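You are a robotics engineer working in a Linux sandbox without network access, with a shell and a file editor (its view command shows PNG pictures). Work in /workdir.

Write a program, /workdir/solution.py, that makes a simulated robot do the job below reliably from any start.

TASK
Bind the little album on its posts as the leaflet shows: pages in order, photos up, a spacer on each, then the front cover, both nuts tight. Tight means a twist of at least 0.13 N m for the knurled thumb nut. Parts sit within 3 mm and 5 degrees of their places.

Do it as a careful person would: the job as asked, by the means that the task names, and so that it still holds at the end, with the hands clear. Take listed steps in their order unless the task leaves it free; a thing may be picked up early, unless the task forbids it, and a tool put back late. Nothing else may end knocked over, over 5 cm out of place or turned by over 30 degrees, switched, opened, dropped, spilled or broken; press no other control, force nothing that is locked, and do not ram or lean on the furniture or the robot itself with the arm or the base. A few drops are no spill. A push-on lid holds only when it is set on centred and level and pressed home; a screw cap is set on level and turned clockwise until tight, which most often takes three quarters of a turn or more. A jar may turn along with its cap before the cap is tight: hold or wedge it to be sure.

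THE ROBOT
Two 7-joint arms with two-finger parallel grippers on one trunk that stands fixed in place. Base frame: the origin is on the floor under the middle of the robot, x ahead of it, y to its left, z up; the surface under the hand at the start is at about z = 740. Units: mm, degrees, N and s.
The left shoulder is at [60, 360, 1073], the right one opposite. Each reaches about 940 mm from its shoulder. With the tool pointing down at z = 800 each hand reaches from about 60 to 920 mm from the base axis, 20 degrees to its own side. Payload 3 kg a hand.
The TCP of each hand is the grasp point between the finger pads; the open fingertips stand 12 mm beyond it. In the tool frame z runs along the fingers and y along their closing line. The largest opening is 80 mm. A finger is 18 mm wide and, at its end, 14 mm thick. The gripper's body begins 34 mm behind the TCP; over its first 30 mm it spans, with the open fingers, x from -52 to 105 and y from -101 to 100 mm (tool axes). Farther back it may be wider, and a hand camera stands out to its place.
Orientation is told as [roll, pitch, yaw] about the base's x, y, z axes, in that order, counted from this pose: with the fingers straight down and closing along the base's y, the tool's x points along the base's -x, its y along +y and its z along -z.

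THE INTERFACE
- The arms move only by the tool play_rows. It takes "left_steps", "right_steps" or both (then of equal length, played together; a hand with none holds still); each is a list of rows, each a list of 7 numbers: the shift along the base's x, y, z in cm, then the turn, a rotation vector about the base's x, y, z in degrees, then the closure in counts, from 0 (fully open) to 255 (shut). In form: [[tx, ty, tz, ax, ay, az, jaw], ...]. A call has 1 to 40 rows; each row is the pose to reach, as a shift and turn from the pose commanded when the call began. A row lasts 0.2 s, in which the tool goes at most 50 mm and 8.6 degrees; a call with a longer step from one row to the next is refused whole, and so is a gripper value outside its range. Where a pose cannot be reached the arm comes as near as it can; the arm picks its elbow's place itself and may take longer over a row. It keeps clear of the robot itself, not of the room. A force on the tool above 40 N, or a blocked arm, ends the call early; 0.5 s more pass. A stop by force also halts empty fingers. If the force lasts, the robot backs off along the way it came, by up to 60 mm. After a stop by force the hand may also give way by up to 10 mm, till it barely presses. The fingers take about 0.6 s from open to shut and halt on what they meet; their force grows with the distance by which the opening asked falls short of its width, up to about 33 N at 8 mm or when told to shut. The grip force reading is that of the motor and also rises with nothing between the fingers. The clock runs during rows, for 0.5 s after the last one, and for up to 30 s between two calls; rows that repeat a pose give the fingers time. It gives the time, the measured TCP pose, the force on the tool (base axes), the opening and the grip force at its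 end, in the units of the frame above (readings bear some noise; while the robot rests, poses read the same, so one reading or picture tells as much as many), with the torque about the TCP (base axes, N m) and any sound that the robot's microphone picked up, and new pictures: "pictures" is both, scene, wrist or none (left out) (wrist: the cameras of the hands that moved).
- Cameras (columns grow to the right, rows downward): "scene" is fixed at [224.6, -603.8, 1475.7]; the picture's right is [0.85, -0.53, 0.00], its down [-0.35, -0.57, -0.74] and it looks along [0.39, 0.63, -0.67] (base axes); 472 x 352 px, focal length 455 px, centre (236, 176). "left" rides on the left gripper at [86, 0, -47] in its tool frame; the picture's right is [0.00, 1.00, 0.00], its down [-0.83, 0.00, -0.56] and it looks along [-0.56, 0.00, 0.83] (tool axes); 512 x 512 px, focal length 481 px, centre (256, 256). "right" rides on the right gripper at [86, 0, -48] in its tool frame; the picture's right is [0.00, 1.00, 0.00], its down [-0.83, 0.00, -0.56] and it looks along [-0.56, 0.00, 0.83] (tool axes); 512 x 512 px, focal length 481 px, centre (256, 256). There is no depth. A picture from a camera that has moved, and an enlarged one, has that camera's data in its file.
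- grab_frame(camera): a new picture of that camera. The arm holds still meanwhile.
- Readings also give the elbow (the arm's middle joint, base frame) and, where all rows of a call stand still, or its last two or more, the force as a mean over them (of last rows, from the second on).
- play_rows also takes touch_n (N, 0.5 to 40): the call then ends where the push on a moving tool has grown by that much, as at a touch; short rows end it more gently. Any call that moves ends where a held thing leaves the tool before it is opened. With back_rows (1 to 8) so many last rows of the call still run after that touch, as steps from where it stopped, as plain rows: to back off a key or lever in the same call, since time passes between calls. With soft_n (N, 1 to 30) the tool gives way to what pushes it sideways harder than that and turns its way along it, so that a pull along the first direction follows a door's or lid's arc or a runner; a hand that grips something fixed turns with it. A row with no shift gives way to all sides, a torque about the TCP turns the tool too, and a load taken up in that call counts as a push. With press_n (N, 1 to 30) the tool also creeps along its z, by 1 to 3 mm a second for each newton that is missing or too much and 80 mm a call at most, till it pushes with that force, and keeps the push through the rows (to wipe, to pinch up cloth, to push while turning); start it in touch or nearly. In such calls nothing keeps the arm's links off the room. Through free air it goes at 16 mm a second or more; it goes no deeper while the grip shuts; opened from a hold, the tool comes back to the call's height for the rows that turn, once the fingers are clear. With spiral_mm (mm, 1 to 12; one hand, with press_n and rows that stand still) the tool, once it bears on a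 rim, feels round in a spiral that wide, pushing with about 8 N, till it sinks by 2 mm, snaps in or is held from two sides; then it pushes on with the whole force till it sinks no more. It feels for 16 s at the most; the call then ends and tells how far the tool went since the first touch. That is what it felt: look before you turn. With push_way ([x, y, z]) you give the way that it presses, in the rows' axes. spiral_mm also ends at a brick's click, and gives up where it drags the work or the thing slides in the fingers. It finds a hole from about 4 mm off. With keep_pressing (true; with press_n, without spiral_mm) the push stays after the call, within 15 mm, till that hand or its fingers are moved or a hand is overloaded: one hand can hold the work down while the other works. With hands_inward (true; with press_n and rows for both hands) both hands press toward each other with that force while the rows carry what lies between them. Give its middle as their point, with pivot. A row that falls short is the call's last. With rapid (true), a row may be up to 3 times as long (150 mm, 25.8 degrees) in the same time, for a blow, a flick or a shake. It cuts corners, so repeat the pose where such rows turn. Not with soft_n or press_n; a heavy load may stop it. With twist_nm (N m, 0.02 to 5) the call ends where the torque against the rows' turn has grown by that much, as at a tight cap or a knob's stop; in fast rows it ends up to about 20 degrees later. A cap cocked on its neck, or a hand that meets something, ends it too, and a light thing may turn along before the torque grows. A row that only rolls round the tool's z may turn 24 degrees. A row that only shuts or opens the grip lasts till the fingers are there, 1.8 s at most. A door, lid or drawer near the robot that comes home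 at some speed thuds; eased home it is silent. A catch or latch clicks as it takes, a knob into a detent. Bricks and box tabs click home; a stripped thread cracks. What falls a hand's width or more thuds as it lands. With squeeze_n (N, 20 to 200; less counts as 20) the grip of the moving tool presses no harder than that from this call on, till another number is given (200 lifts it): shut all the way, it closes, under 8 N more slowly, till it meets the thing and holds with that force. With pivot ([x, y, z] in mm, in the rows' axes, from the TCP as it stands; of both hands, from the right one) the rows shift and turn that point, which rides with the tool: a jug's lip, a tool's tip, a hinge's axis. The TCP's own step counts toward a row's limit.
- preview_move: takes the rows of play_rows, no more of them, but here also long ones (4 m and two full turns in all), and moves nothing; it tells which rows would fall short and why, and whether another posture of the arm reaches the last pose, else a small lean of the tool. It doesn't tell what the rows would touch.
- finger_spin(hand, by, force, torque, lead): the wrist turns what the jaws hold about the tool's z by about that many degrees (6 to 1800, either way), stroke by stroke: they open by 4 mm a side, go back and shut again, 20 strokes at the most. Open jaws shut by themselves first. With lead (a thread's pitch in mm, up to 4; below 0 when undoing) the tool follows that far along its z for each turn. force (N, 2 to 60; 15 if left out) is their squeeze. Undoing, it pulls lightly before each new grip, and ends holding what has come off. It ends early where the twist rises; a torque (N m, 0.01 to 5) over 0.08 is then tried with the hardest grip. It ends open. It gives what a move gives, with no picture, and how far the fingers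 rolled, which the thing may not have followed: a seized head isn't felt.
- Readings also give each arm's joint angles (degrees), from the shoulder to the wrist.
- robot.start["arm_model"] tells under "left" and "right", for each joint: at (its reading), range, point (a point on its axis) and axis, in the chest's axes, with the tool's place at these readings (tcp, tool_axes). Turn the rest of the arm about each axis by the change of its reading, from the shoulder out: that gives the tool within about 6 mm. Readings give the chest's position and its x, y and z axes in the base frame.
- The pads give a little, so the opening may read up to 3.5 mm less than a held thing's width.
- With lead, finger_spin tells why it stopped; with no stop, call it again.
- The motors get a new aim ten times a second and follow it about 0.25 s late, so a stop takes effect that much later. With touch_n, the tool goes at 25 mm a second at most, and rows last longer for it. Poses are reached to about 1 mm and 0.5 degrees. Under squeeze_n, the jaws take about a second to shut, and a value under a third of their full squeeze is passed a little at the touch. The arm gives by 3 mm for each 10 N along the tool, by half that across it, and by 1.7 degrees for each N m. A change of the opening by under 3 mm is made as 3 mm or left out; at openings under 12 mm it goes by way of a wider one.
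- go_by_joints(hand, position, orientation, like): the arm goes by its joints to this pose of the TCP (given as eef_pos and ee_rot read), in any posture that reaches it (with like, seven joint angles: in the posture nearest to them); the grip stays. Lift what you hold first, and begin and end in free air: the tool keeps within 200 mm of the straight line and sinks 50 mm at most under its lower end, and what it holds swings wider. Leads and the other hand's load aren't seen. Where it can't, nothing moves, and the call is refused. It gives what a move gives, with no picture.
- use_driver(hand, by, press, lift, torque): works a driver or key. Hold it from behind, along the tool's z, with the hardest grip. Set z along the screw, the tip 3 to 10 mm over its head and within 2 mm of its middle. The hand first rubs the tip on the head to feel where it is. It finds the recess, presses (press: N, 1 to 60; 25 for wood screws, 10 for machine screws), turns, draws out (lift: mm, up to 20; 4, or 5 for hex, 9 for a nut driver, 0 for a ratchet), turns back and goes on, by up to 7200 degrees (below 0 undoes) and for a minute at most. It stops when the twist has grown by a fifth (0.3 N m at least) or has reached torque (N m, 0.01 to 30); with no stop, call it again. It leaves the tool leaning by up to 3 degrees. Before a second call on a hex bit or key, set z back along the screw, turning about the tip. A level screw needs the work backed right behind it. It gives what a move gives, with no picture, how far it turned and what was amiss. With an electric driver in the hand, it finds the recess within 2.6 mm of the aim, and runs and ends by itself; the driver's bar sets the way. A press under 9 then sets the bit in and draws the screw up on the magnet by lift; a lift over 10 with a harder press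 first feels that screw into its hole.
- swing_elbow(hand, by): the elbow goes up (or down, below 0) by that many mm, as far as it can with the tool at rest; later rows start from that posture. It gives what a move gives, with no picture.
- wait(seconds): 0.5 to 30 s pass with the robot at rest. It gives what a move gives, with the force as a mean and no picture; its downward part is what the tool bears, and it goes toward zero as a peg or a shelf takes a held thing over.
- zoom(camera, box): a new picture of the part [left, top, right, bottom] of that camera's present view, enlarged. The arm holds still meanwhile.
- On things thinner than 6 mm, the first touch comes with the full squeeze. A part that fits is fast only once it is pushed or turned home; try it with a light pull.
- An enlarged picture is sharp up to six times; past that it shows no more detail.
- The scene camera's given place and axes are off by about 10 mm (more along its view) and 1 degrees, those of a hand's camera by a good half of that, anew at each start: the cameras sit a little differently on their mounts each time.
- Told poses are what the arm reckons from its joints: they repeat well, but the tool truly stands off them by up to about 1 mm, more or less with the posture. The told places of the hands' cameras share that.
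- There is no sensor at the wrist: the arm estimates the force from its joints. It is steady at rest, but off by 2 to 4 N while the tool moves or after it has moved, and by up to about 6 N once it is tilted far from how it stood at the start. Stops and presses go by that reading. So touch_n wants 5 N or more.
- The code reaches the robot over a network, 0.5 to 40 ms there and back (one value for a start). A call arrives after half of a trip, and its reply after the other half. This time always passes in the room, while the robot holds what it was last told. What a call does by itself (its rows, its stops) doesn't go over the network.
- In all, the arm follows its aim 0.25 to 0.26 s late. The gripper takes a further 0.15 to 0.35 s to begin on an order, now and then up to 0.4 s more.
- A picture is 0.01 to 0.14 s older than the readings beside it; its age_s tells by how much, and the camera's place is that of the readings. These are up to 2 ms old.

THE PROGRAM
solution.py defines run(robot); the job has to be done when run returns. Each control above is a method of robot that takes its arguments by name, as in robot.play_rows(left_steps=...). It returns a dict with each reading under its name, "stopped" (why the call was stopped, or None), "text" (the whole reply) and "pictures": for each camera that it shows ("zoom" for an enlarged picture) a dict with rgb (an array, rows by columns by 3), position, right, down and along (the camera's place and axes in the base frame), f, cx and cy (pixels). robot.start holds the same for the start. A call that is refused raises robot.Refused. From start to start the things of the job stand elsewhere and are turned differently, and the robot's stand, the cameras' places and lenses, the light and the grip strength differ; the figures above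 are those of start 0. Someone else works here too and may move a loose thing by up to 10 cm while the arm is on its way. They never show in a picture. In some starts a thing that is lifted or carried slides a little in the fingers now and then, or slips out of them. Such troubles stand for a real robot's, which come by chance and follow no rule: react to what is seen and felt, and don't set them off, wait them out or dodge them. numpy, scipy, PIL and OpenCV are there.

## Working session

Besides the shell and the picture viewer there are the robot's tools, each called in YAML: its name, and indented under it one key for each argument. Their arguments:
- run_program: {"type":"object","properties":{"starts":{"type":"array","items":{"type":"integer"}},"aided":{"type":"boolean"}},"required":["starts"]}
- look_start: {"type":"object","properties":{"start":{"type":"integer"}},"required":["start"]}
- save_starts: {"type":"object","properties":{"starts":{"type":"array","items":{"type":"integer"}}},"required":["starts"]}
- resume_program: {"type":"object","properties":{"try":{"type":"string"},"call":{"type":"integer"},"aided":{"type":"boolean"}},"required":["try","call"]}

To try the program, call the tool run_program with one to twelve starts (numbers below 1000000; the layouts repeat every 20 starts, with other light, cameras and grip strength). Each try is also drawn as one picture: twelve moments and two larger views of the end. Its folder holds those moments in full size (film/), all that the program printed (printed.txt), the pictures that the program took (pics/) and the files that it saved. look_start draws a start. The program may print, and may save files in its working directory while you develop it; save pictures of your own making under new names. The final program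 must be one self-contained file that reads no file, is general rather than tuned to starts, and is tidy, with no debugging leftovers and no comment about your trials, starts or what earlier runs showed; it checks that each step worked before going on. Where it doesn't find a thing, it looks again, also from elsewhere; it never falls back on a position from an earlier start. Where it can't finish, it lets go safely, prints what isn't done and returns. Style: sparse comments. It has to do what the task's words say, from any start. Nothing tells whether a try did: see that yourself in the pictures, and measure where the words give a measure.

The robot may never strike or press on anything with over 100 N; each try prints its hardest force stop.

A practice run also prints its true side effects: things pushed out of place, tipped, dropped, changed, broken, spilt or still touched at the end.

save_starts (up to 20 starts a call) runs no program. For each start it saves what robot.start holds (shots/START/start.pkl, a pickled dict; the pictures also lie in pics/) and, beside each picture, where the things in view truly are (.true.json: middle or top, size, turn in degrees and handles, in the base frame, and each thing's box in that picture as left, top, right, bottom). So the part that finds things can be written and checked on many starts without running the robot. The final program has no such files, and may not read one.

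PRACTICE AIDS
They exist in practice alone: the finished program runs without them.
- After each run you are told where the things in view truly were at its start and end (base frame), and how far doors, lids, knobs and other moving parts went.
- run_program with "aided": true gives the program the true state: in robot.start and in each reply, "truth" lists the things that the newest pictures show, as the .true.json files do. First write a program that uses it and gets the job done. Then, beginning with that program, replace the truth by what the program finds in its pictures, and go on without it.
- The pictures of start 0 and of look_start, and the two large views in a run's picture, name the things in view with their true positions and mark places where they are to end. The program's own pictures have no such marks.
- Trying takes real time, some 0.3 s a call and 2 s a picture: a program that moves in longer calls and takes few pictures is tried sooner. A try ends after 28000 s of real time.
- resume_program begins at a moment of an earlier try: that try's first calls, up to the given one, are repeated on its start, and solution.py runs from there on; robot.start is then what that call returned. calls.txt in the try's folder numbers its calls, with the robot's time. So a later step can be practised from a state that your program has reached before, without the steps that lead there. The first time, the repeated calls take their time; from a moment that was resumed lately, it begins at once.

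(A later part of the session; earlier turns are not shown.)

```bash
cd /workdir; sed -n 480,1100p dev/p3_job.py | head -330
```

```text
        points = points[np.linalg.norm(points - part.T[:3, 3], axis=1) < 260]
        T = moved(part.T, sunk(part, points, arm.floor) * UP)
        shape, flat = slab(T, (-a, a), (-b, b), 0), level(T)
        rests = np.array([rest.T[:2, 3] for rest in self.rests])

        def lie(P):
            """How hemmed in the part would be at points P, and which obstacles it would be up against."""
            apart, i = cKDTree(P[:, :2]).query(points[:, :2], distance_upper_bound=40)
            middle = P[:, :2].mean(0)
            far = min(np.linalg.norm(middle - other.shoulder[:2]) for other in self.arms) - 680
            out = np.abs(middle - np.clip(middle, rests.min(0), rests.max(0))).sum()
            crowd = np.maximum(0, 1 - apart / 40).sum() + 15 * out + 3 * max(0, far)
            return crowd, (apart < 3) & (points[:, 2] > P[np.minimum(i, len(P) - 1), 2] + 1.5)

        before, touched = lie(shape)
        spots = [(k * a, s * b, 0, -s) for s in (-1, 1) for k in (0, 0.45, -0.45, 0.85, -0.85)]
        for x, y, dx, dy in spots + [(a, 0, -1, 0), (-a, 0, 1, 0)]:
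            way, edge = flat[:3, :2] @ [dx, dy], apply(T, [x, y, 0]) + thickness_of(part.kind) * T[2, 2] * UP
            lever = x * abs(dy) / (a * a / 3)
            share = (1 + lever * apply(inv(flat), shape)[:, :1]) / (1 + lever * x)
            gains = []
            for s in range(0, 106, 5):
                crowd, met = lie(shape + s * share * way)
                gains.append(before - crowd - 0.3 * s)
                if (met & ~touched).sum() > 3 and s > 5:
                    break
            for yaw, lean, aside in itertools.product(range(0, 360, 90), (0, 15, 30), {0, dx, -dx}):
                R = turn(UP, heading(flat) + yaw) @ turn([0, 1, 0], lean) @ DOWN
                R = arm.within_reach(pose(edge + TIPS * UP, R))[:3, :3]
                tips = np.array([(u, v, TIPS) for u in (-9, 9) for v in (-14, 14)]) @ R.T
                low = tips[tips[:, 2] < tips[:, 2].min() + 2]
                middle = low.mean(0)
                shift = aside * (((low - middle) @ flat[:3, 1]).max() + b - 7) * flat[:3, 1]
                X = pose(edge + shift - middle - (((tips - middle) @ way).max() + 7) * way, R)
                path, least = [], 1.5
                for i in range(len(gains) + 1):
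                    step, depth = lowered(moved(X, 5 * i * way), points, arm.floor, 20 - 0.45 * tilt(X))
                    if depth < least or not arm.reaches(step, -3) or not path and room_under(step, 0, 0, shape, 0) < 0:
                        break
                    path, least = path + [step], max(least, depth - 1)
                    if i >= 3:
                        yield gains[i - 1] - 2 * tilt(X) - 30 * abs(aside), path

    # Handling

    def approach(self, arm, part, G, opening):
        """Brings the open fingers down around a part. Stays above it, and says so, if it lies otherwise than planned."""
        name, planned = name_of(part.kind), part.T
        arm.jaw = arm.counts(opening)
        self.travel(arm, arm.within_reach(moved(part.grasp(G), 100 * UP + 6 * part.grasp(G)[:3, 0])))
        for height in (20, 0):
            if not self.locate(arm, part):
                raise Trouble(f'the {name} is not where it was')
            T = part.grasp(G)
            if not arm.reaches(T, -3) or np.abs(untwist(inv(planned) @ part.T)).max() > 4:
                return False
            if height:
                self.move(arm, moved(T, height * UP))
        T = moved(T, np.clip(0.3 - room_under(T, opening, opening, self.obstacles(arm, part), arm.floor), 0, 3) * UP)
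        if arm.go(T, speed=6, touch_n=8) and arm.tool[2, 3] > T[2, 3] + 2.5:
            raise Trouble(f'the fingers met something beside the {name}')
        return True

    def draw_in(self, arm, part):
        way = arm.aim[:3, 1] * [1, 1, 0] * np.sign(arm.aim[:3, 1] @ (arm.shoulder - arm.aim[:3, 3]))
        arm.go(moved(arm.aim, 14 * way), speed=3, touch_n=10)
        arm.set_jaw(width_of(part.kind) + 6)
        arm.set_jaw(80)
        self.move(arm, moved(arm.aim, 15 * UP), arm.within_reach(moved(arm.aim, 100 * UP)), speed=20)
        if not self.locate(arm, part):
            raise Trouble(f'the {name_of(part.kind)} is not where it was drawn to')

    def shove(self, part):
        """Pushes a part that can't be gripped where it lies to a freer place."""
        options = [(gain + (abs(gain) + 100) * self.chance.uniform(0, 0.5), arm, path)
                   for arm in self.arms for gain, path in self.pushes(arm, part)]
        if not options:
            raise Trouble(f'the {name_of(part.kind)} is out of reach')
        _, arm, path = max(options, key=lambda option: option[0])
        log('shove', part.kind, arm.hand, _, len(options), path[0][:3, 3], path[-1][:3, 3], tilt(path[0]))
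        arm.jaw = arm.counts(0)
        self.travel(arm, moved(path[0], 70 * UP))
        if not arm.go(path[0], speed=6, touch_n=8) or arm.tool[2, 3] < path[0][2, 3] + 2.5:
            arm.play(path, touch_n=10)
        log('  shoved', arm.tool[:3, 3], str(arm.reply['stopped'])[:80])
        self.move(arm, moved(arm.aim, 3 * unit((path[0] - path[-1])[:3, 3]) + 3 * UP), moved(arm.aim, 70 * UP), speed=15)
        part.T = moved(part.T, 0.7 * (arm.aim - path[0])[:3, 3] * [1, 1, 0])

    def pick(self, arm, part):
        """Shuts the fingers on a part and lifts it."""
        arm.set_jaw(0, 5)
        if not arm.holds(part.kind):
            raise Trouble(f'the {name_of(part.kind)} is not in the fingers')
        self.held = inv(arm.tool) @ part.T
        self.in_hand(arm, part)
        self.move(arm, moved(arm.aim, 12 * UP), speed=6, hold=0)

    def turn_over(self, giver, part):
        """Passes a part that is held by its underside to the other hand, which takes it by its face."""
        kind, taker = part.kind.split()[0], next(arm for arm in self.arms if arm is not giver)
        over = pose(thickness_of(kind) * UP, turn([0, 1, 0], 180))
        self.cross(giver, pose([480, 60 * giver.side, giver.floor + 230], attitude(0)))
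        self.move(giver, pose([480, 0, giver.floor + 230], attitude(0, (-90 * giver.side, 0))), hold=2)
        face = giver.tool @ self.in_hand(giver, part) @ over
        along = apply(inv(face), giver.tool[:3, 3])[0]
        grip = face @ grip_pose(kind, along - np.copysign(36, along), 180 * (face[0, 0] < 0), 0, 0, 8)
        taker.jaw = taker.counts(80)
        if not (taker.go(grip @ pose(-70 * UP)) or taker.go(grip, speed=8, hold=2, touch_n=10)):
            taker.set_jaw(0, 5)
        log('  handover', taker.width, taker.force, giver.force, untwist(inv(grip) @ taker.tool), str(taker.reply['text'])[-300:])
        if taker.holds(kind):
            self.active, self.held, part.kind, part.T = taker, inv(taker.tool) @ face, kind, level(part.T @ over)
        idle = giver if self.active is taker else taker
        idle.set_jaw(80)
        self.move(idle, idle.aim @ pose(-80 * UP), speed=15)
        self.park(idle)
        self.move(self.active, pose([480, 60 * self.active.side, giver.floor + 230], attitude(0)))
        self.in_hand(self.active, part)

    def let_go(self, arm, kind):
        arm.set_jaw(width_of(kind) + 10)
        self.held = None
        self.move(arm, moved(arm.aim, 15 * UP), moved(arm.aim, 75 * UP), speed=25)

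    def carry(self, arm, part, T):
        """Brings the tool with a held part to a pose, as low over the board as the things on it allow."""
        points, shape, size = self.obstacles(arm, part), shape_of(Part(part.kind, self.held)), width_of(part.kind)
        path = [arm.aim] + arm.line(arm.aim, T, 14, 7)
        need = []
        for X in path:
            P = apply(X, shape)
            near = cKDTree(P[:, :2]).query(points[:, :2], distance_upper_bound=16)[0] < np.inf
            need.append(max(points[near, 2].max(initial=arm.floor + REST_HIGH) + 13 - P[:, 2].min(),
                            6 - room_under(X, size, size, points, arm.floor), 0))
        i = np.arange(len(path))
        lifts = (np.minimum(need, 110) - 12 * np.abs(i[:, None] - i)).max(1)
        path = [moved(X, lift * UP) for X, lift in zip(path, lifts)]
        stop = arm.play(arm.line(arm.aim, path[0], 14) + path[1:] + arm.line(path[-1], T, 14) + [T])
        if stop:
            raise Trouble(f'the {arm.hand} arm stopped: {stop[:110]}')

    def set_down(self, arm, part, T, look=True):
        def resting():
            X = arm.tool @ self.held
            if tilt(self.held) > 30:
                return inv(arm.tool) @ level(X, shape_of(Part(part.kind, X))[:, 2].min())
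            return inv(arm.tool) @ upright(X, part.kind) if abs(self.held[2, 1]) > 0.11 else self.held

        self.carry(arm, part, moved(T, 15 * UP) @ inv(resting()))
        if look:
            self.in_hand(arm, part)
        end = moved(T, 0.5 * UP) @ inv(resting())
        room = room_under(end, width_of(part.kind), width_of(part.kind) + 10, self.obstacles(arm, part), arm.floor)
        arm.go(moved(end, np.clip(0.5 - room, 0, 15) * UP), speed=4, touch_n=6)
        part.T = T
        self.let_go(arm, part.kind)

    def thread(self, arm, part):
        """Lowers a held page, spacer or cover over both posts and lets it go just above the stack."""
        kind = part.kind
        seats = self.seats(arm, kind)
        seat = seats[self.best_seat(arm, seats, inv(self.held), arm.aim)[1]]
        tips = moved(seat, (POST_TOP - self.height) * UP)
        holes = [(x, hole_y(kind), 0) for x in (-HOLE_X, HOLE_X)]
        self.carry(arm, part, moved(tips, 14 * UP) @ inv(self.held))
        for aside in (0, 0, 1.5, -1.5):
            H = self.in_hand(arm, part)
            self.home_in(arm, tips @ pose([aside, 0, 2.5]) @ inv(H), apply(H, holes), 0.45)
            under = arm.album[2, 3] + self.height + PHOTO * (kind == 'spacer')
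            drop = max(0, 1.0 - room_under(seat @ inv(H), width_of(kind), width_of(kind) + 10, self.post_tips(arm.album), under))
            way = POST_TOP + 2.5 - self.height - drop
            start = arm.aim
            stop = arm.go(moved(start, -min(way, 10) * UP), speed=2.5, touch_n=8)
            slid = np.abs(apply(self.in_hand(arm, part), holes) - apply(H, holes)).max()
            log('  enter', stop and stop[:60], slid, drop, arm.force)
            if not stop and slid < 2:
                stop = way > 10 and arm.go(moved(start, -way * UP), speed=5, touch_n=12)
                left = (arm.tool @ self.held)[2, 3] - seat[2, 3]
                log('  down', stop and stop[:60], left, arm.force)
                if left < drop + 4:
                    break
            self.move(arm, moved(start, 10 * UP), speed=8)
        else:
            self.doubt = True
            raise Trouble(f'the {name_of(kind)} does not go on the posts')
        part.T = seat
        self.let_go(arm, kind)

    @staticmethod
    def post_tips(album):
        return apply(album, [(x, hole_y('back'), POST_TOP) for x in (-HOLE_X, HOLE_X)])

    def settle(self, part):
        """Checks that a part lies flat on the stack. One that hangs on the posts is pushed down at its higher end."""
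        kind = part.kind
        arm = self.active if self.active.album is not None else next(arm for arm in self.arms if arm.album is not None)
        seat = max(self.seats(arm, kind), key=lambda T: T[:3, 0] @ part.T[:3, 0])
        R = attitude(heading(seat) + 90 + 90 * arm.side * np.sign(seat[1, 0]))
        above = arm.within_reach(pose(apply(seat, [0, 0, 90]), R))
        for pushes in range(4):
            if pushes or arm is not self.active or np.linalg.norm((arm.aim - above)[:3, 3]) > 80:
                arm.jaw = arm.counts(80)
                self.travel(arm, above)
            view = arm.look()
            dump('seat_' + kind, view, T=seat)
            T, fit = max((fit_part([view], kind, X, (2, 2, 3, 2, 2, 2), FINE, (2, 2, 8, 8, 6, 1)) for X in (seat, part.T)),
                         key=lambda found: found[1])
            off = untwist(inv(seat) @ T)
            log('  seat', off, fit)
            if fit < 0.4 or np.abs(off[[0, 1, 5]]).max() > 3:
                break
            part.T = T
            if off[2] < 3.5 + pushes and np.abs(off[3:]).max() < 3 + pushes:
                return
            spot = apply(T, [np.clip(1000 * T[2, 0], -30, 30), hole_y(kind), thickness_of(kind)])
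            R = arm.within_reach(pose(spot, R))[:3, :3]
            touch = pose(spot - TIPS * R[:, 2], R)
            depth = room_under(touch, 0, 0, self.post_tips(arm.album), seat[2, 3] + thickness_of(kind) - 1.5)
            arm.set_jaw(0)
            self.move(arm, moved(touch, 40 * UP), moved(touch, 8 * UP), speed=20)
            arm.go(moved(touch, -depth * UP), speed=2, touch_n=7)
            self.move(arm, moved(touch, 60 * UP), speed=20)
        raise Trouble(f'the {name_of(kind)} is not seen flat on the stack')

    def set_nut(self, arm, part, post):
        seats = self.seats(arm, 'nut', post)
        seat = seats[self.best_seat(arm, seats, inv(self.held), arm.aim)[1]]
        tip = moved(seat, 5 * UP)
        self.carry(arm, part, moved(tip, 14 * UP) @ inv(self.held))
        for _ in range(3):
            H = self.in_hand(arm, part)
            self.home_in(arm, moved(tip, 2.5 * UP) @ inv(H), H[None, :3, 3], 0.3)
            start = arm.aim
            stop = arm.go(moved(start, -10 * UP), speed=1.5, touch_n=6)
            depth = tip[2, 3] - (arm.tool @ H)[2, 3]
            log('  nut on', stop and stop[:60], depth, arm.force)
            if depth > 3:
                break
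            self.move(arm, moved(start, 10 * UP), speed=8)
        else:
            self.doubt = True
            raise Trouble('the nut does not go on its post')
        part.T = arm.tool @ self.held
        arm.set_jaw(2 * NUT_R + 12)
        self.held = None

    def nut_on_post(self, arm, T, hand):
        """Looks at a nut on its post from just above it. `hand` is the tool's pose in the nut's frame."""
        arm.set_jaw(2 * NUT_R + 12, 1)
        self.travel(arm, moved(T @ hand, 30 * UP), speed=25)
        view = arm.look()
        dump('nutpost', view, T=T)
        found, fit = fit_part([view], 'nut', T, (0.5, 0.5, 4, 0.5, 0.5, 0.1), (5, 3, 1.5, 1.0), (1, 1, 6, 0, 0, 0))
        log('  nut at', apply(inv(arm.album), found[:3, 3]), fit)
        if fit < 0.5 or np.linalg.norm((found - T)[:2, 3]) > 3:
            raise Trouble('the nut is not on its post')
        T = pose(found[:3, 3])
        self.move(arm, T @ hand, speed=8)
        return T

    def turner(self, post):
        """The arm that turns the nut on a post with the least lean, its grip in mid-stroke, and half the stroke."""
        arms = sorted((arm for arm in self.arms if arm.album is not None), key=lambda arm: arm is not self.active)
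        for lean, half in ((0, 75), (0, 60), (0, 45), (3, 45), (6, 45), (9, 40), (12, 40), (15, 30), (18, 30), (24, 20)):
            for arm in arms:
                p = apply(arm.album, [post, hole_y('back'), self.height])
                for yaw in sorted(range(-180, 180, 10), key=lambda yaw: abs(wrap(yaw + 27 * arm.side))):
                    for G in (grip_pose('nut', 0, yaw, signed, 0, -3.5) for signed in (lean, -lean)):
                        if all(arm.reaches(pose(p, turn(UP, a)) @ G, 3) for a in np.linspace(-half, half, 7)):
                            return arm, G, half
        raise Trouble('the nut is out of reach')

    @staticmethod
    def stroke(arm, T, G, half, shut=True, feel=False):
        """Goes back round a nut, grips it and turns clockwise. Feeling, it gives the twist and opening at each step."""
        def arc(start, end, step):
            return [T @ pose(R=turn(UP, a)) @ G for a in np.linspace(start, end, int(abs(end - start) / step) + 2)]

        step = 240 / (12 + tilt(G))
        arm.jaw = arm.counts(2 * NUT_R + 10)
        stop = arm.play([arm.aim] + arc(heading(inv(T) @ arm.aim @ inv(G)), half, step)[1:], rapid=True)
        if shut and not stop:
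            arm.jaw = arm.counts(0)
        readings = []
        for rows in [[X] for X in arc(half, -half, 3)] if feel else [arc(half, -half, step)]:
            stop = stop or arm.play(rows, rapid=True)
            readings.append((arm.reply[arm.hand + '_torque'][2], arm.width))
        log('    stroke', half, arm.width, arm.force, arm.reply[arm.hand + '_grip_force'], arm.reply['t'], *(np.array(readings).T if feel else ()))
        if stop:
            raise Trouble(f'the {arm.hand} arm stopped: {stop[:110]}')
        if shut and not arm.holds('nut'):
            raise Trouble('the nut is not in the fingers')
        return np.array(readings).T

    def tighten(self, nut, post):
        """Runs a nut down and turns on till the pads slip round it. Notes the twist that it then holds against."""
        arm, G, half = self.turner(post)
        log('  strokes', arm.hand, half, G[:3, 0], G[:3, 2])
        advance, end = PITCH * half / 180, pose(R=turn(UP, -half)) @ G
        T = pose(np.r_[apply(arm.album, [post, hole_y('back'), 0])[:2], nut.T[2, 3]])
        last = np.inf
        while True:
            nut.T = T = self.nut_on_post(arm, T, end)
            gap = T[2, 3] - arm.album[2, 3] - self.height - 0.4
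            if gap < 0.8 or gap > last - 0.5:
                break
            last = gap
            for _ in range(int(min(gap, 3.2) / advance) + 1):
                self.stroke(arm, T, G, half)
                T = moved(T, -advance * UP)
        if gap > 3:
            raise Trouble('the nut does not run down its post')
        # The twist is noisy, so many readings are set against those of the empty hand. Those count at which the
        # knurl spreads the slipping jaws.
        idle = self.stroke(arm, T, G, min(half, 40), shut=False, feel=True)[0]
        bearing, slips = [], 0
        for _ in range(12):
            for _ in range(1 if slips else int(0.7 / advance) + 1):
                self.stroke(arm, T, G, half)
            twists, widths = self.stroke(arm, T, G, min(half, 30), feel=True)[:, 1:]
            if (np.diff(widths) > 0).any() and (np.diff(widths) < 0).any():
                slips += 1
                bearing += list(twists[np.gradient(widths) > 0] - idle.mean())
                doubt = idle.std() * np.sqrt(1 / len(bearing) + 1 / len(idle))
                log('  twist', np.mean(bearing), doubt, len(bearing))
                if slips == 5 or np.mean(bearing) - 1.5 * doubt > TIGHT:
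                    self.twists[post] = np.mean(bearing)
                    return self.let_go(arm, 'nut')
        raise Trouble('the nut does not get tight')
```

```bash
cd /workdir; sed -n 810,1100p dev/p3_job.py; cat dev/debug.py dev/stress.py dev/ed.py
```

```text
    def stand_up(self, nut):
        """Takes a nut that lies on its side, if there is room to, turns it most of the way and lets it tip upright."""
        centre, axis = apply(nut.T, NUT_H / 2 * UP), nut.T[:3, 2]
        options = []
        for arm in self.arms:
            points = self.obstacles(arm, nut)
            for flip, lean, aside in itertools.product((0, 180), (18, 12, 6), (0, 12, -12)):
                R = turn(UP, np.degrees(np.arctan2(axis[1], axis[0])) + flip + aside) @ turn([0, 1, 0], -lean) @ DOWN
                T = pose(centre - 7.5 * R[:, 2], R)
                if room_under(T, 20, 30, points, arm.floor) > 0.3:
                    options.append((self.strain(arm, T) - 0.1 * lean + 0.1 * abs(aside), arm, T))
        cost, arm, grip = min(options, key=lambda option: option[0], default=(np.inf, None, None))
        if cost == np.inf:
            return False
        points, options = self.obstacles(arm, nut), []
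        for x, y, yaw in itertools.product((-110, -80), range(-120, 121, 40), range(0, 360, 30)):
            R = turn(UP, yaw) @ turn([0, 1, 0], 36) @ DOWN
            T = pose(level(self.album, arm.floor)[:3, 3] + [x, y, 12] - 7.5 * R[:, 2], R)
            if np.linalg.norm((points - T[:3, 3])[:, :2], axis=1).min() > 22:
                lift = max(0, 0.5 - room_under(T, 18, 30, points, arm.floor))
                options.append((self.strain(arm, T) + lift + 0.5 * (1 - R[:, 1] @ grip[:3, 1]), moved(T, lift * UP)))
        cost, end = min(options, key=lambda option: option[0], default=(np.inf, None))
        log('stand up', arm.hand, grip[:3, 3], grip[:3, 2], cost, end if end is None else end[:3, 3])
        if cost == np.inf:
            raise Trouble('there is no room to stand the nut up')
        arm.jaw = arm.counts(30)
        self.travel(arm, moved(grip, 40 * UP))
        T, fit = fit_part([arm.look()], 'nut', nut.T, (3, 3, 3, 5, 5, 0.1), COARSE[1:])
        if fit < 0.4:
            raise Trouble('the nut is not where it was')
        arm.go(moved(grip, (apply(T, NUT_H / 2 * UP) - centre) * [1, 1, 0]), speed=6, touch_n=8)
        arm.set_jaw(0, 5)
        if not arm.holds('nut'):
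            raise Trouble('the nut is not in the fingers')
        self.held = inv(arm.tool) @ T
        self.carry(arm, nut, moved(end, 10 * UP))
        arm.go(end, speed=4, touch_n=6)
        nut.T = pose(apply(end, 7.5 * UP) * [1, 1, 0] + arm.floor * UP)
        self.let_go(arm, 'nut')
        return True

    def choose(self, parts, post):
        """The best (part, arm, grip, place) to go on with. With a place, the part is first to be laid there."""
        cost, best = 25, (min(parts, key=lambda part: part.T[0, 3]), None, None, None)
        for part in parts:
            option = self.plan(part, post, cost, direct=part.kind in COUNTS)
            if option[1]:
                cost, best = option[0], (part, *option[1:], None)
        for part in parts:
            option = self.relay(part, cost) if cost > EASY and part.kind in COUNTS and post is None else (cost, None)
            if option[1]:
                cost, best = option[0], (part, *option[1:])
        log(best[0].kind, best[1] and best[1].hand, 'relay %s' % best[3][:2, 3] if best[3] is not None else '', cost, *(() if best[2] is None else (best[2][:3, 3], best[2][:3, 2])), 't', self.active.reply['t'])
        return best

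    def fetch(self, kind, post):
        """Picks a part of this kind so that it can go to the album. One that was lost or disturbed goes first."""
        for _ in range(12):
            parts = [part for part in self.parts if part.kind.split()[0] == kind]
            if not parts:
                raise Trouble(f'no {name_of(kind)} is in sight')
            part, arm, G, place = self.choose([self.target] if self.target in parts else parts, post)
            self.target = part
            on_side = kind == 'nut' and tilt(part.T) > 45
            if arm and not on_side:
                if not self.approach(arm, part, G, width_of(kind) + 12):
                    continue
                self.pick(arm, part)
                if part.kind != kind:
                    if apply(inv(self.held), TIPS * UP)[2] < -2 and abs(self.held[2, 1]) < 0.1:
                        self.turn_over(arm, part)
                    self.put_back(self.active, part)
                elif place is None:
                    return arm, part
                else:
                    self.set_down(arm, part, place)
                continue
            arm, G = self.straddle(part) if self.on_rests(part) else (None, None)
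            if arm:
                log(kind, arm.hand, 'draw in', G[:3, 3], G[:3, 2], G[:3, 1])
                if self.approach(arm, part, G, 80):
                    self.draw_in(arm, part)
                continue
            if not (on_side and self.stand_up(part)):
                self.shove(part)
            if not self.search(part, post):
                raise Trouble(f'the {name_of(kind)} is not where it was moved to')
        raise Trouble(f'the {name_of(kind)} could not be picked up')

    # Recovering

    def put_back(self, arm, part):
        """Lays a held part on the nearest free rests, or else where it was taken from."""
        here = arm.tool @ self.held
        if np.linalg.norm((here - self.album)[:2, 3]) < 110:
            self.move(arm, moved(arm.aim, max(0, self.album[2, 3] + POST_TOP + 14 - here[2, 3]) * UP), speed=8)
        places = [T for T in self.places(arm, part) if part.kind != 'nut' and arm.reaches(T @ inv(self.held))]
        T = min(places, default=level(part.T),
                key=lambda T: np.linalg.norm((T - here)[:3, 3]) + 150 * (1 - T[:3, 0] @ here[:3, 0]))
        self.set_down(arm, part, T, look=False)

    def free_hand(self):
        """Leaves the working hand empty, open and above everything. Says whether a part was laid down."""
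        arm, part, laid = self.active, self.target, False
        if self.held is not None:
            arm.set_jaw(0, 3)
        if self.held is not None and arm.width > 2.5:
            with contextlib.suppress(Trouble):
                self.put_back(arm, part)
                laid = True
        if self.held is not None:
            part.T = level(arm.tool @ self.held, arm.floor)
            self.held = None
        if part is not None and arm.width < width_of(part.kind) + 8:
            arm.set_jaw(width_of(part.kind) + 10)
        arm.go(arm.within_reach(moved(arm.aim, max(0, arm.floor + 110 - arm.aim[2, 3]) * UP)), speed=15)
        return laid

    def look_round(self, arm, spot, yaws):
        """Pictures of a spot on the board, from different sides."""
        arm.jaw = arm.counts(80)
        views = []
        for R in map(attitude, yaws):
            T = arm.within_reach(pose([spot[0], spot[1], arm.floor + 230] + 60 * R[:, 0], R))
            if R[0, 0] < 0 or arm.reaches(T):
                self.travel(arm, T, hold=2)
                views.append(arm.look())
                dump('round', views[-1], spot=spot)
        return views

    def guesses(self, views, kind, around, floor, thorough):
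        """Rough poses of a part that may lie anyhow near a place, as (score, face, pose)."""
        faces = (kind, UNDERSIDE[kind]) if kind in UNDERSIDE else (kind,)
        flips = [pose(R=turn(UP, a)) for a in (0, 180)[:len(faces)]]
        found = [T for view in views for T in quads(view, kind) if kind != 'nut' and -15 < T[2, 3] - floor < 90]
        for face in faces if thorough else ():
            seeds = [T for _, T in spot_parts(views[0], face, around[:3, 3], 150, floor + 5, 4, 3.0, 0.12)]
            if kind == 'nut':
                hunts = [(seed, (30, 30, 32, 0, 0, 0), 4000) for seed in seeds + [around]]
            else:
                hunts = [(seed @ flip, (35, 35, 32, 65, 35, 12), 8000) for seed in seeds for flip in flips[:1 + (face == kind)]]
                hunts.append((around, (45, 45, 32, 65, 45, 180), 20000))
            for seed, spread, count in hunts:
                for score, T in hunt(views, face, level(seed, floor + 30), spread, count, 3):
                    if kind == 'nut':
                        lying = [turn(UP, a) @ turn([0, 1, 0], 90) for a in range(0, 180, 20)]
                        yield from ((score, kind, T @ pose(NUT_H / 2 * (UP - R[:, 2]), R)) for R in [np.eye(3)] + lying)
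                    elif score > 0.35:
                        found.append(T)
        for i, T in enumerate(found if kind != 'nut' else ()):
            if all(np.abs(untwist(inv(other) @ T)).max() > 6 for other in found[:i]):
                for face, flip in itertools.product(faces, flips):
                    score, X = hunt(views, face, T @ flip, (6, 6, 10, 10, 6, 4), 200, 1)[0]
                    yield score, face, X

    def search(self, part, post, shift=(0, 0)):
        """Looks for a part in any pose around where it was last known. Says whether it was found."""
        around, kind = moved(part.T, [*shift, 0]), part.kind.split()[0]
        arm = min(self.arms, key=lambda arm: np.linalg.norm(arm.shoulder[:2] - around[:2, 3]) - 40 * (arm is self.active))
        known = [other.T[:3, 3] for other in self.parts if other is not part and other.kind == kind]
        known += [tip for x, tip in zip((-HOLE_X, HOLE_X), self.post_tips(self.album)) if kind == 'nut' and x != post]

        def fresh(T):
            x, y, z = apply(inv(self.album), T[:3, 3])
            buried = abs(x) < 60 and abs(y) < 26 and z < self.height - 3.5
            return not buried and all(np.linalg.norm(T[:3, 3] - p) > 14 for p in known)

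        best, views = (0.0, None, None), []
        for effort, yaws in enumerate(((0, -60, 60), (), (120, -120))[:2 + (shift == (0, 0))]):
            views += self.look_round(arm, around[:3, 3], yaws)
            for score, face, T in sorted(self.guesses(views, kind, around, arm.floor, effort), key=lambda guess: -guess[0]):
                facing = [view for view in views if kind == 'nut' or unit(view.eye - T[:3, 3]) @ T[:3, 2] > 0.25]
                if len(facing) > 1 and score > 0.4 and score + 1 > best[0] and fresh(T):
                    T, fit = fit_part(facing, face, T, (8, 8, 8, 8, 8, 8), COARSE[kind == 'nut':])
                    if fit > 0.45 and score + fit > best[0] and fresh(T):
                        best = (score + fit, face, T)
            if best[0] > (0 if effort else 1.4):
                part.kind, part.T = best[1:]
                if kind == 'nut' and tilt(part.T) < 15:
                    part.T = pose(apply(part.T, NUT_H / 2 * UP) - NUT_H / 2 * UP)
                log('  found', part.kind, part.T[:3, 3], heading(part.T), tilt(part.T), best[0])
                break
        truth(self)  # DEV
        return best[1] is not None

    def on_posts(self, part, post):
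        """Whether a part's holes are round the posts."""
        xs = (post,) if part.kind == 'nut' else (-HOLE_X, HOLE_X)
        holes = apply(inv(self.album) @ part.T, [(0 if part.kind == 'nut' else x, hole_y(part.kind), 0) for x in xs])
        off = np.abs(holes[np.argsort(holes[:, 0])] - [(x, hole_y('back'), 0) for x in xs])
        facing = part.kind in ('spacer', 'nut') or part.T[:3, 0] @ self.album[:3, 0] > 0
        return facing and off[:, :2].max() < 3 and off[:, 2].max() < POST_TOP - 1.5

    def recover(self, kind, post, attempt):
        """Finds out where things are after a mishap. Gives the part if it has come to sit on the posts."""
        laid, part = self.free_hand(), self.target
        if self.doubt:
            self.doubt = False
            self.find_posts(self.active)
        if laid:
            return None
        found = part is not None and self.search(part, post)
        if found and part.kind == kind and self.on_posts(part, post):
            return part
        if not found or attempt % 3 == 0:
            self.survey([(0, 0), (60, 70), (-60, -70)][attempt % 3], [part] * found)
        for shift in ((-90, 0), (0, 150), (0, -150), (90, 0)) if part in self.parts and not found else ():
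            if self.search(part, post, shift):
                break
        return None

    def bring(self, kind, post):
        arm, part = self.fetch(kind, post)
        if kind == 'nut':
            self.set_nut(arm, part, post)
        else:
            self.thread(arm, part)
        return part

    def add(self, kind, post=None):
        """Puts the next part on the posts, and tries again after a mishap."""
        for attempt in range(10):
            try:
                part = attempt and self.recover(kind, post, attempt) or self.bring(kind, post)
                if kind == 'nut':
                    self.tighten(part, post)
                else:
                    self.settle(part)
                break
            except Trouble as trouble:
                print(f'Trying again: {trouble}.')
                log('TROUBLE', trouble)
                postmortem(self)
        else:
            raise Trouble(f'the {name_of(kind)} could not be put on')
        self.parts.remove(part)
        self.stack.append(kind)
        self.height += thickness_of(kind) * (kind != 'nut')
        self.target = None
        return part

    def bind(self):
        for shift in ((0, 0), (80, 70), (-80, -70)):
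            self.survey(shift)
            if self.album is not None and len(self.parts) > 8:
                break
        else:
            raise Trouble('the album or its parts are not in sight')
        near, far = sorted(self.arms, key=lambda arm: np.linalg.norm(arm.shoulder - self.album[:3, 3]))
        pages = self.read_leaflet(self.arms[0])
        self.pages = pages  # DEV
        for arm in self.arms:
            self.calibrate(arm)
        self.survey()
        self.rests = [Part(part.kind, level(part.T, near.floor + REST_HIGH)) for part in self.parts if part.kind != 'nut']
        for arm in (near, far):
            self.find_posts(arm)
        for kind in [kind for page in pages for kind in (page, 'spacer')] + ['cover']:
            self.add(kind)
        first = self.add('nut', -HOLE_X)
        self.add('nut', HOLE_X)
        for _ in range(3):
            try:
                return self.tighten(first, -HOLE_X)
            except Trouble as trouble:
                print(f'Trying again: {trouble}.')
                self.free_hand()
        raise Trouble('the first nut could not be checked once the second was tight')


def run(robot):
    job = Job(robot)
    try:
        job.bind()
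        print('The album is bound; the nuts hold against', ' and '.join(f'{t:.2f}' for t in job.twists.values()), 'N m.')
        if min(job.twists.values()) < TIGHT:
            print(f'Not sure: a nut was turned till the hardest grip slipped, but its twist read under {TIGHT} N m.')
    except Exception as trouble:
        log(__import__('traceback').format_exc())
        missing = [name_of(kind) for kind in COUNTS for _ in range(COUNTS[kind] - job.stack.count(kind))]
        print(f'Not done: {trouble}. Still to go on: {", ".join(missing) or "nothing"}.')
        log('FAIL', trouble)
        if job.active:
            job.free_hand()
    for arm in job.arms:
        with contextlib.suppress(Trouble):
            job.park(arm)


import pickle as _pickle
np.set_printoptions(precision=2, suppress=True, linewidth=260, legacy='1.25')
_n = [0]
def log(*a):
    with open('log.txt', 'a') as f:
        print(*[round(float(x), 2) if isinstance(x, (float, np.floating)) else x for x in a], file=f)
def dump(name, view, **extra):
    _n[0] += 1
    d = dict(view.__dict__); d['img'] = np.clip(view.img, 0, 400).astype(np.float16)
    _pickle.dump((d, extra), open(f'v{_n[0]:03d}_{name}.pkl', 'wb'))
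    with open('log.txt', 'a') as f:
        f.write(f'[{_n[0]}]')
def truth(job):
    r = job.robot.grab_frame(camera=job.active.hand)
    name = job.target and {'cover': 'front cover'}.get(job.target.kind.split()[0], job.target.kind.split()[0])
    qs = [q for q in r.get('truth', []) if name and name in q['name']]
    for q in sorted(qs, key=lambda q: np.linalg.norm(np.array(q['centre']) - job.target.T[:3, 3]))[:1]:
        log('   true', q['name'], q.get('centre'), q.get('yaw'), q.get('tilt'))
def postmortem(job):
    arm = job.active
    log('  at', arm.tool[:3, 3], arm.width, arm.reply['t'], str(arm.reply['stopped'])[:200])
    t = job.robot.wait(seconds=1)['t']
    r = job.robot.grab_frame(camera=arm.hand)
    dump('fail', arm.view_of(r['pictures'][arm.hand]))
    name = job.target and {'cover': 'front cover'}.get(job.target.kind.split()[0], job.target.kind.split()[0])
    for q in r.get('truth', []):
        if name and name in q['name']:
            log('   truth', q['name'], q.get('centre'), q.get('yaw'), q.get('tilt'))
    d = {k: v for k, v in job.__dict__.items() if k not in ('robot', 'arms', 'active', 'parts', 'rests', 'target')}
    d['_parts'] = [p.__dict__ for p in job.parts]; d['_rests'] = [p.__dict__ for p in job.rests]
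    d['_target'] = job.parts.index(job.target) if job.target in job.parts else None
    d['_active'] = job.arms.index(arm)
    d['_arms'] = [{k: v for k, v in a.__dict__.items() if k not in ('robot', 'reply')} for a in job.arms]
    _pickle.dump(d, open(f'state_{t:.1f}.pkl', 'wb'))
    log(f'   state_{t:.1f}')


import os as _os
_start = _os.getcwd()
_rng = None
_carry, _thread, _set_nut, _tighten = Job.carry, Job.thread, Job.set_nut, Job.tighten
_done = []
def _dropping(f):
    def g(self, arm, part, *a):
        key = len(self.stack)
        most = 1 if STRESS[0] == 1 else {'nut': 3, 'cover': 2}.get(part.kind, 0)
        self._drop = STRESS[0] and _done.count(key) < most and _rng.uniform() < 2
        _done.append(key)
        return f(self, arm, part, *a)
    return g
def _carry2(self, arm, part, T):
    if not self.__dict__.get('_drop'):
        return _carry(self, arm, part, T)
    self._drop = False
    play = arm.play
    def cut(path, **o):
        k = int(_rng.uniform(0.15, 1.0) * (len(path) - 3))
        log('DROP', part.kind, k, len(path), path[k][:3, 3])
        play(path[:k]); arm.jaw = arm.counts(width_of(part.kind) + 8)
        play([path[k - 1]] + path[k:k + 2]); arm.jaw = arm.counts(0)
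        return 'dropped for practice'
    arm.play = cut
    try:
        _carry(self, arm, part, T)
    finally:
        del arm.play
def _tighten2(self, nut, post):
    if not STRESS[0]:
        return _tighten(self, nut, post)
    self.twists[post] = 1
    self.let_go(self.active, 'nut')
Job.carry, Job.thread, Job.set_nut, Job.tighten = _carry2, _dropping(_thread), _dropping(_set_nut), _tighten2
STRESS = [0]
_run = run
def run(robot):
    global _rng
    seed = int(abs(robot.start['left_eef_pos'][0] * 10 + robot.start['pictures']['scene']['rgb'].sum()))
    _rng = np.random.default_rng(seed)
    import re
    m = re.search(r'start(\d+)', _start)
    STRESS[0] = int(m.group(1)) // 1000 if m else 1 + (seed % 3 == 0)
    log('cwd', _start, STRESS)
    _run(robot)
import re
class Ed:
    def __init__(s,f): s.f='/workdir/dev/'+f; s.s=open(s.f).read()
    def sub(s,a,b,cnt=1):
        assert s.s.count(a)>=1,a
        assert cnt!=1 or s.s.count(a)==1,('many',a)
        s.s=s.s.replace(a,b)
    def method(s,name,new):
        m=re.search(r'    def %s\(.*?(?=\n    def |\n    @|\n    # [A-Z]\w+\n|\n\ndef |\n\nclass |\Z)'%name,s.s,re.S); assert m,name
        s.s=s.s[:m.start()]+(new.strip('\n')+'\n' if new.strip() else '')+s.s[m.end()+(not new.strip()):]
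    def func(s,name,new):
        m=re.search(r'^def %s\(.*?(?=\n\n\n|\Z)'%name,s.s,re.S|re.M); assert m,name
        s.s=s.s[:m.start()]+new.strip('\n')+s.s[m.end():]
    def save(s): open(s.f,'w').write(s.s.rstrip('\n')+'\n')
```

```bash
cd /workdir; sed -n 1,330p dev/p1_vision.py
```

```text
import contextlib
import functools
import itertools

import numpy as np
import cv2
from scipy.ndimage import uniform_filter1d
from scipy.spatial import cKDTree
from scipy.spatial.transform import Rotation

# Part frame: origin under the middle, x along the length, y toward the holes, z up. Sizes in mm.
LENGTH, HOLE_X, HOLE_R = 148.0, 50.0, 3.3
POST_R, POST_TOP = 2.5, 52.0
NUT_R, NUT_H, BORE_R = 9.0, 11.0, 2.8
PHOTO = 4.0
PAGES = ('red', 'yellow', 'green', 'teal', 'pink')
# log(R/G), log(B/G) after balancing on the grey board
TINT = {'red': (0.88, 0.02), 'yellow': (0.27, -1.02), 'green': (-0.49, -0.54), 'teal': (-0.63, 0.01),
        'pink': (0.44, 0.12), 'spacer': (0.31, -0.39), 'cover': (-0.24, 0.38), 'back': (-0.24, 0.38),
        'nut': (0.25, -0.95)}
UNDERSIDE = {kind: kind + ' underside' for kind in PAGES + ('cover',)}
COARSE, FINE = (7, 4, 2.5, 1.6, 1.0, 0.7), (1.8, 1.2, 0.8, 0.6)
DOWN = np.diag([-1.0, 1.0, -1.0])
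UP = np.array([0.0, 0.0, 1.0])


def length_of(kind):
    return 2 * NUT_R if kind == 'nut' else LENGTH


def width_of(kind):
    return {'spacer': 18.0, 'nut': 2 * NUT_R}.get(kind, 58.0)


def thickness_of(kind):
    return {'spacer': 4.0, 'nut': NUT_H, 'cover': 3.5, 'back': 3.5}.get(kind.split()[0], 3.0)


def hole_y(kind):
    return 0.0 if kind in ('spacer', 'nut') else 20.0


def pose(p=(0, 0, 0), R=None):
    T = np.eye(4)
    T[:3, 3] = p
    if R is not None:
        T[:3, :3] = R
    return T


def turn(axis, degrees):
    axis = np.asarray(axis, float)
    return Rotation.from_rotvec(axis / np.linalg.norm(axis) * degrees, degrees=True).as_matrix()


def twist(v):
    return pose(v[:3], Rotation.from_rotvec(v[3:], degrees=True).as_matrix())


def untwist(T):
    return np.r_[T[:3, 3], Rotation.from_matrix(T[:3, :3]).as_rotvec(degrees=True)]


def inv(T):
    return pose(-T[:3, :3].T @ T[:3, 3], T[:3, :3].T)


def apply(T, P):
    return np.asarray(P, float) @ T[:3, :3].T + T[:3, 3]


def unit(v):
    v = np.asarray(v, float)
    return v / (np.linalg.norm(v, axis=-1, keepdims=True) + 1e-12)


def heading(T):
    return np.degrees(np.arctan2(T[1, 0], T[0, 0]))


def tilt(T):
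    return np.degrees(np.arccos(min(1.0, abs(T[2, 2]))))


def wrap(degrees):
    return (degrees + 180.0) % 360.0 - 180.0


def chroma(rgb):
    c = np.log(np.maximum(rgb, 0) + 4.0)
    return np.stack([c[..., 0] - c[..., 1], c[..., 2] - c[..., 1]], -1)


def likeness(rgb, kind):
    c, kind = chroma(rgb), kind.split()[0]
    t = np.array(TINT[kind]) * 0.95
    size = np.linalg.norm(t)
    along = c @ t / size
    across = np.abs(c[..., 0] * t[1] - c[..., 1] * t[0]) / size
    strong = np.clip((along / size - 0.3) / 0.35, 0, 1)
    if kind not in ('red', 'yellow', 'nut'):
        strong = strong * np.clip(((3.2 if kind in ('cover', 'back') else 2.2) - along / size) / 0.5, 0, 1)
    return (strong * np.exp(-(across / (0.04 + 0.26 * np.abs(along))) ** 4)).astype(np.float32)


def board_grey(rgb, guess=None):
    """The board's colour in a picture: the bluest of the big dull patches, or the one nearest a guess."""
    px = cv2.resize(rgb, (96, 96), interpolation=cv2.INTER_AREA).reshape(-1, 3)
    px = px[(px.min(1) > 35) & (px.max(1) < 254)]
    if len(px) < 200:
        return np.zeros(2) if guess is None else guess
    c = chroma(px)
    count, edges, _ = np.histogram2d(c[:, 0], c[:, 1], bins=90, range=[[-0.45, 0.45]] * 2)
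    count = cv2.GaussianBlur(count, (0, 0), 1.5)
    peaks = (edges[:-1] + 0.005)[np.argwhere((count == cv2.dilate(count, np.ones((5, 5)))) & (count > 0))]
    share = np.array([(np.linalg.norm(c - p, axis=1) < 0.04).mean() for p in peaks])
    if guess is None:
        ok = (share > 0.06) & (peaks[:, 1] < 0.25) & (peaks[:, 0] > -0.2)
        rank = peaks[:, 1] - peaks[:, 0] + 0.2 * share
    else:
        off = np.linalg.norm(peaks - guess, axis=1)
        ok = (share > 0.02) & (off < 0.13)
        rank = 0.15 * share - off
    if not ok.any():
        return np.zeros(2) if guess is None else guess
    best = peaks[ok][np.argmax(rank[ok])]
    return c[np.linalg.norm(c - best, axis=1) < 0.04].mean(0)


class View:
    """One picture with its camera. `fix` corrects the told camera pose."""

    def __init__(self, pic, fix=None, grey=None, fingers=None):
        u, _, vt = np.linalg.svd(np.column_stack([pic['right'], pic['down'], pic['along']]))
        self.told = pose(pic['position'], u @ vt)
        self.f, self.c = float(pic['f']), np.array([pic['cx'], pic['cy']], float) - 0.5
        rgb = pic['rgb'].astype(np.float32)
        self.grey = board_grey(rgb, grey)
        gain = np.exp([-self.grey[0], 0.0, -self.grey[1]]).astype(np.float32)
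        self.img = cv2.GaussianBlur(rgb * gain, (0, 0), 0.7)
        self.size = np.array(rgb.shape[1::-1])
        self.free = np.ones(rgb.shape[:2], np.uint8)
        self.set_fix(np.eye(4) if fix is None else fix)
        for corners in fingers or ():
            self.cover_up(corners)

    def set_fix(self, fix):
        self.T = self.told @ fix
        self.eye = self.T[:3, 3]

    def cover_up(self, corners):
        uv = np.clip(self.px(corners), -5000, 5000).astype(np.int32)
        cv2.fillConvexPoly(self.free, cv2.convexHull(uv), 0)

    def depth(self, P):
        return (np.asarray(P) - self.eye) @ self.T[:3, 2]

    def px(self, P):
        Q = (np.asarray(P, float) - self.eye) @ self.T[:3, :3]
        return Q[..., :2] / np.maximum(Q[..., 2:], 1.0) * self.f + self.c

    def hit(self, uv, z):
        d = (np.asarray(uv, float) - self.c) / self.f
        d = np.concatenate([d, np.ones(d.shape[:-1] + (1,))], -1) @ self.T[:3, :3].T
        return self.eye + d * ((z - self.eye[2]) / np.minimum(d[..., 2:], -0.2))

    def at(self, uv):
        m = np.clip(uv, -10, 4000).astype(np.float32).reshape(-1, uv.shape[-2], 2)
        return cv2.remap(self.img, m, None, cv2.INTER_LINEAR, borderMode=cv2.BORDER_REPLICATE).reshape(
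            uv.shape[:-1] + (3,))

    def shows(self, uv, P=None):
        """Which pixels are in the picture, and either clear of the fingers or those of points P before them."""
        inside = np.all((uv >= 2) & (uv <= self.size - 3), -1)
        ij = np.clip(np.round(uv), 0, self.size - 1).astype(int)
        before = False if P is None else (P - self.tool[:3, 3]) @ self.tool[:3, 0] > 13
        return inside & ((self.free[ij[..., 1], ij[..., 0]] > 0) | before)

    def plan(self, centre, half, z, step):
        """The picture laid flat on the plane at height z: points, colours and where they are seen."""
        g = np.arange(-round(half / step), round(half / step) + 1) * step
        P = np.stack(np.meshgrid(centre[0] + g, centre[1] + g, [z], indexing='ij'), -1)[:, :, 0]
        uv = self.px(P)
        return P, self.at(uv), self.shows(uv) & (self.depth(P) > 20)


def stencil(kind, x, y):
    """Masks in the part frame: bare face, pictured face, and the ring around the part."""
    if kind == 'nut':
        r = np.hypot(x, y)
        return r < NUT_R - 1, np.zeros(x.shape, bool), (r > NUT_R + 7) & (r < NUT_R + 13)
    out = np.maximum(np.abs(x) - LENGTH / 2, np.abs(y) - width_of(kind) / 2)
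    ring = (out > 3) & (out < 12)
    if kind in PAGES:
        marked = (np.abs(x) < 66) & (y > -24) & (y < 5)
        bare = (out < -1) & ((y > 10) | (np.abs(x) > 69))
    elif kind == 'cover':
        marked = (np.abs(x) < 42) & (y > -19) & (y < 3)
        bare = (out < -1) & ((np.abs(x) > 47) | (y > 8) | (y < -23))
    else:
        marked = np.zeros(x.shape, bool)
        bare = out < -1
    return bare, marked, ring


def spot_parts(view, kind, centre, half, z, most, step, least=0.3):
    """Rough poses of flat parts of one kind around a centre, best first, as (score, pose)."""
    size = length_of(kind) / 2 + 18
    P, rgb, seen = view.plan(centre, half + size, z + thickness_of(kind) / 2, step)
    seen = seen.astype(np.float32)
    like = likeness(rgb, kind) * seen
    if like.sum() * step ** 2 < 120:
        return []
    c = chroma(rgb)
    if kind in PAGES:
        mark = np.clip((c[..., 1] - c[..., 0] - 0.2) / 0.3, 0, 1).astype(np.float32) * seen * (1 - like)
    else:
        mark = seen - like
    n = int(size / step)
    gx, gy = np.meshgrid(*[np.arange(-n, n + 1) * step] * 2, indexing='ij')
    best = np.full(seen.shape, -1.0, np.float32)
    best_angle = np.zeros(seen.shape, np.float32)

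    def mean(img, mask):
        k = mask.astype(np.float32) / mask.sum()
        share = cv2.filter2D(seen, -1, k, borderType=cv2.BORDER_CONSTANT)
        return cv2.filter2D(img, -1, k, borderType=cv2.BORDER_CONSTANT) / np.maximum(share, 0.55)

    for angle in np.arange(0, {'spacer': 180, 'back': 180, 'nut': 1}.get(kind, 360), 5.0):
        ca, sa = np.cos(np.radians(angle)), np.sin(np.radians(angle))
        bare, marked, ring = stencil(kind, gx * ca + gy * sa, gy * ca - gx * sa)
        score = mean(like, bare)
        if marked.any():
            score = score * (0.45 + 0.55 * np.minimum(mean(mark, marked) / 0.6, 1))
        score = score - 1.3 * mean(like, ring)
        better = score > best
        best[better], best_angle[better] = score[better], angle
    best[np.abs(P[..., :2] - np.asarray(centre)[:2]).max(-1) > half] = -1
    found = []
    while len(found) < most and best.max() > least:
        i = np.unravel_index(np.argmax(best), best.shape)
        T = pose([P[i][0], P[i][1], z], turn(UP, best_angle[i]))
        found.append((float(best[i]), T))
        local = apply(inv(T), P)
        best[(np.abs(local[..., 0]) < size + 4) & (np.abs(local[..., 1]) < width_of(kind))] = -1
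    return found


@functools.cache
def outline(kind):
    """Points on a part's top edges and the way out of the material there; which are on holes, which on photos."""
    a, b, top = LENGTH / 2, width_of(kind) / 2, thickness_of(kind)
    rows = []
    for s in (-1, 1):
        rows += [(x, s * b, top, 0, s, 0) for x in np.arange(-a + 1, a - 0.9, 2.0)]
        rows += [(s * a, y, top, s, 0, 0) for y in np.arange(-b + 2, b - 1, 2.0)]
        for t in np.arange(24) * np.pi / 12 if kind != 'back' else ():
            rows.append((s * HOLE_X + HOLE_R * np.cos(t), hole_y(kind) + HOLE_R * np.sin(t), top, -np.cos(t), -np.sin(t), 1))
        for middle in (-48, 0, 48) if kind in PAGES else ():
            rows += [(middle + x, -9.5 + s * 16.5, top + PHOTO, 0, s, 2) for x in np.arange(-18, 19, 4.0)]
    rows = np.array(rows)
    return rows[:, :3], rows[:, 3:] * [1, 1, 0], rows[:, 5] == 1, rows[:, 5] == 2


def nut_outline(eye):
    """The same for the silhouette of a nut, seen from `eye` in its own frame."""
    t = np.arange(48) * np.pi / 24
    N = np.c_[np.cos(t), np.sin(t), 0 * t]
    far = ((eye - NUT_R * N) * N).sum(1) < 0
    above = eye[2] > NUT_H / 2
    P = np.r_[(NUT_R - 0.2) * N + np.where(far == above, NUT_H - 0.2, 0.2)[:, None] * UP,
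              BORE_R * N[::2] + above * NUT_H * UP]
    N = np.r_[N, -N[::2]]
    along = np.cross(N, UP)
    away = np.hypot(*eye[:2])
    for s in (-1, 1) if away > 3 * NUT_R else ():
        n = turn(UP, s * np.degrees(np.arccos(NUT_R / away))) @ unit(eye * [1, 1, 0])
        P = np.r_[P, (NUT_R - 0.1) * n + np.arange(1, NUT_H)[:, None] * UP]
        N, along = (np.r_[a, np.tile(b, (len(P) - len(a), 1))] for a, b in ((N, n), (along, UP)))
    return P, N, along


class Edges:
    """Measured edge points: model points P, pixels uv, normals n in the picture and weights w."""

    def __init__(self, view, P, uv, n, w, tried, found):
        self.view, self.found = view, found[tried]
        self.P, self.uv, self.n, self.w = (a[tried & found] for a in (P, uv, n, w))
        self.lengthwise = np.zeros(len(self.found), bool)

    def misfit(self, T):
        return ((self.view.px(apply(T, self.P)) - self.uv) * self.n).sum(1)


def profiles(view, T, P, N, along, reach):
    """Colours along the picture normals of model edge points, within `reach` mm to both sides."""
    W = apply(T, P)
    uv = view.px(W)
    t = unit(view.px(W + 0.1 * along @ T[:3, :3].T) - uv)
    n = np.c_[t[:, 1], -t[:, 0]]
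    out = ((view.px(W + 0.1 * N @ T[:3, :3].T) - uv) * n).sum(1) * 10
    n *= np.where(out < 0, -1, 1)[:, None]
    rise = ((view.px(W + 0.1 * T[:3, 2]) - uv) * n).sum(1) * 10
    half = np.maximum(np.hypot(out * reach, rise * 0.7 * min(reach, 2)), 3.0)
    ok = view.shows(uv - 3 * n, W) & view.shows(uv + 3 * n, W) & (view.depth(W) > 20)
    steps = int(np.ceil(2 * half[ok].max())) + 4 if ok.any() else 5
    s = np.arange(-steps, steps + 1) * 0.5
    line = uv[:, None] + n[:, None] * s[None, :, None]
    colours = sum(view.at(line + k * t[:, None]) for k in (-1.0, 0.0, 1.0)) / 3
    return uv, n, s, colours, (np.abs(s)[None] <= half[:, None]) & view.shows(line, W[:, None]), ok


def peak(g, i):
    rows = np.arange(len(g))
    i = np.clip(i, 1, g.shape[1] - 2)
    a, b, c = g[rows, i - 1], g[rows, i], g[rows, i + 1]
    return i + np.clip(0.5 * (a - c) / np.minimum(a - 2 * b + c, -1e-6), -1, 1)


def slope(colours):
    d = np.zeros_like(colours)
    d[:, 2:-2] = colours[:, 4:] - colours[:, :-4]
    return d


def colour_end(like, within, k):
    total = np.pad(np.cumsum(like, 1), ((0, 0), (k, k)), mode='edge')
    g = (2 * total[:, k:-k] - total[:, :-2 * k] - total[:, 2 * k:]) / k * within
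    return np.roll(g, 1, 1) / 2 + g / 2
```

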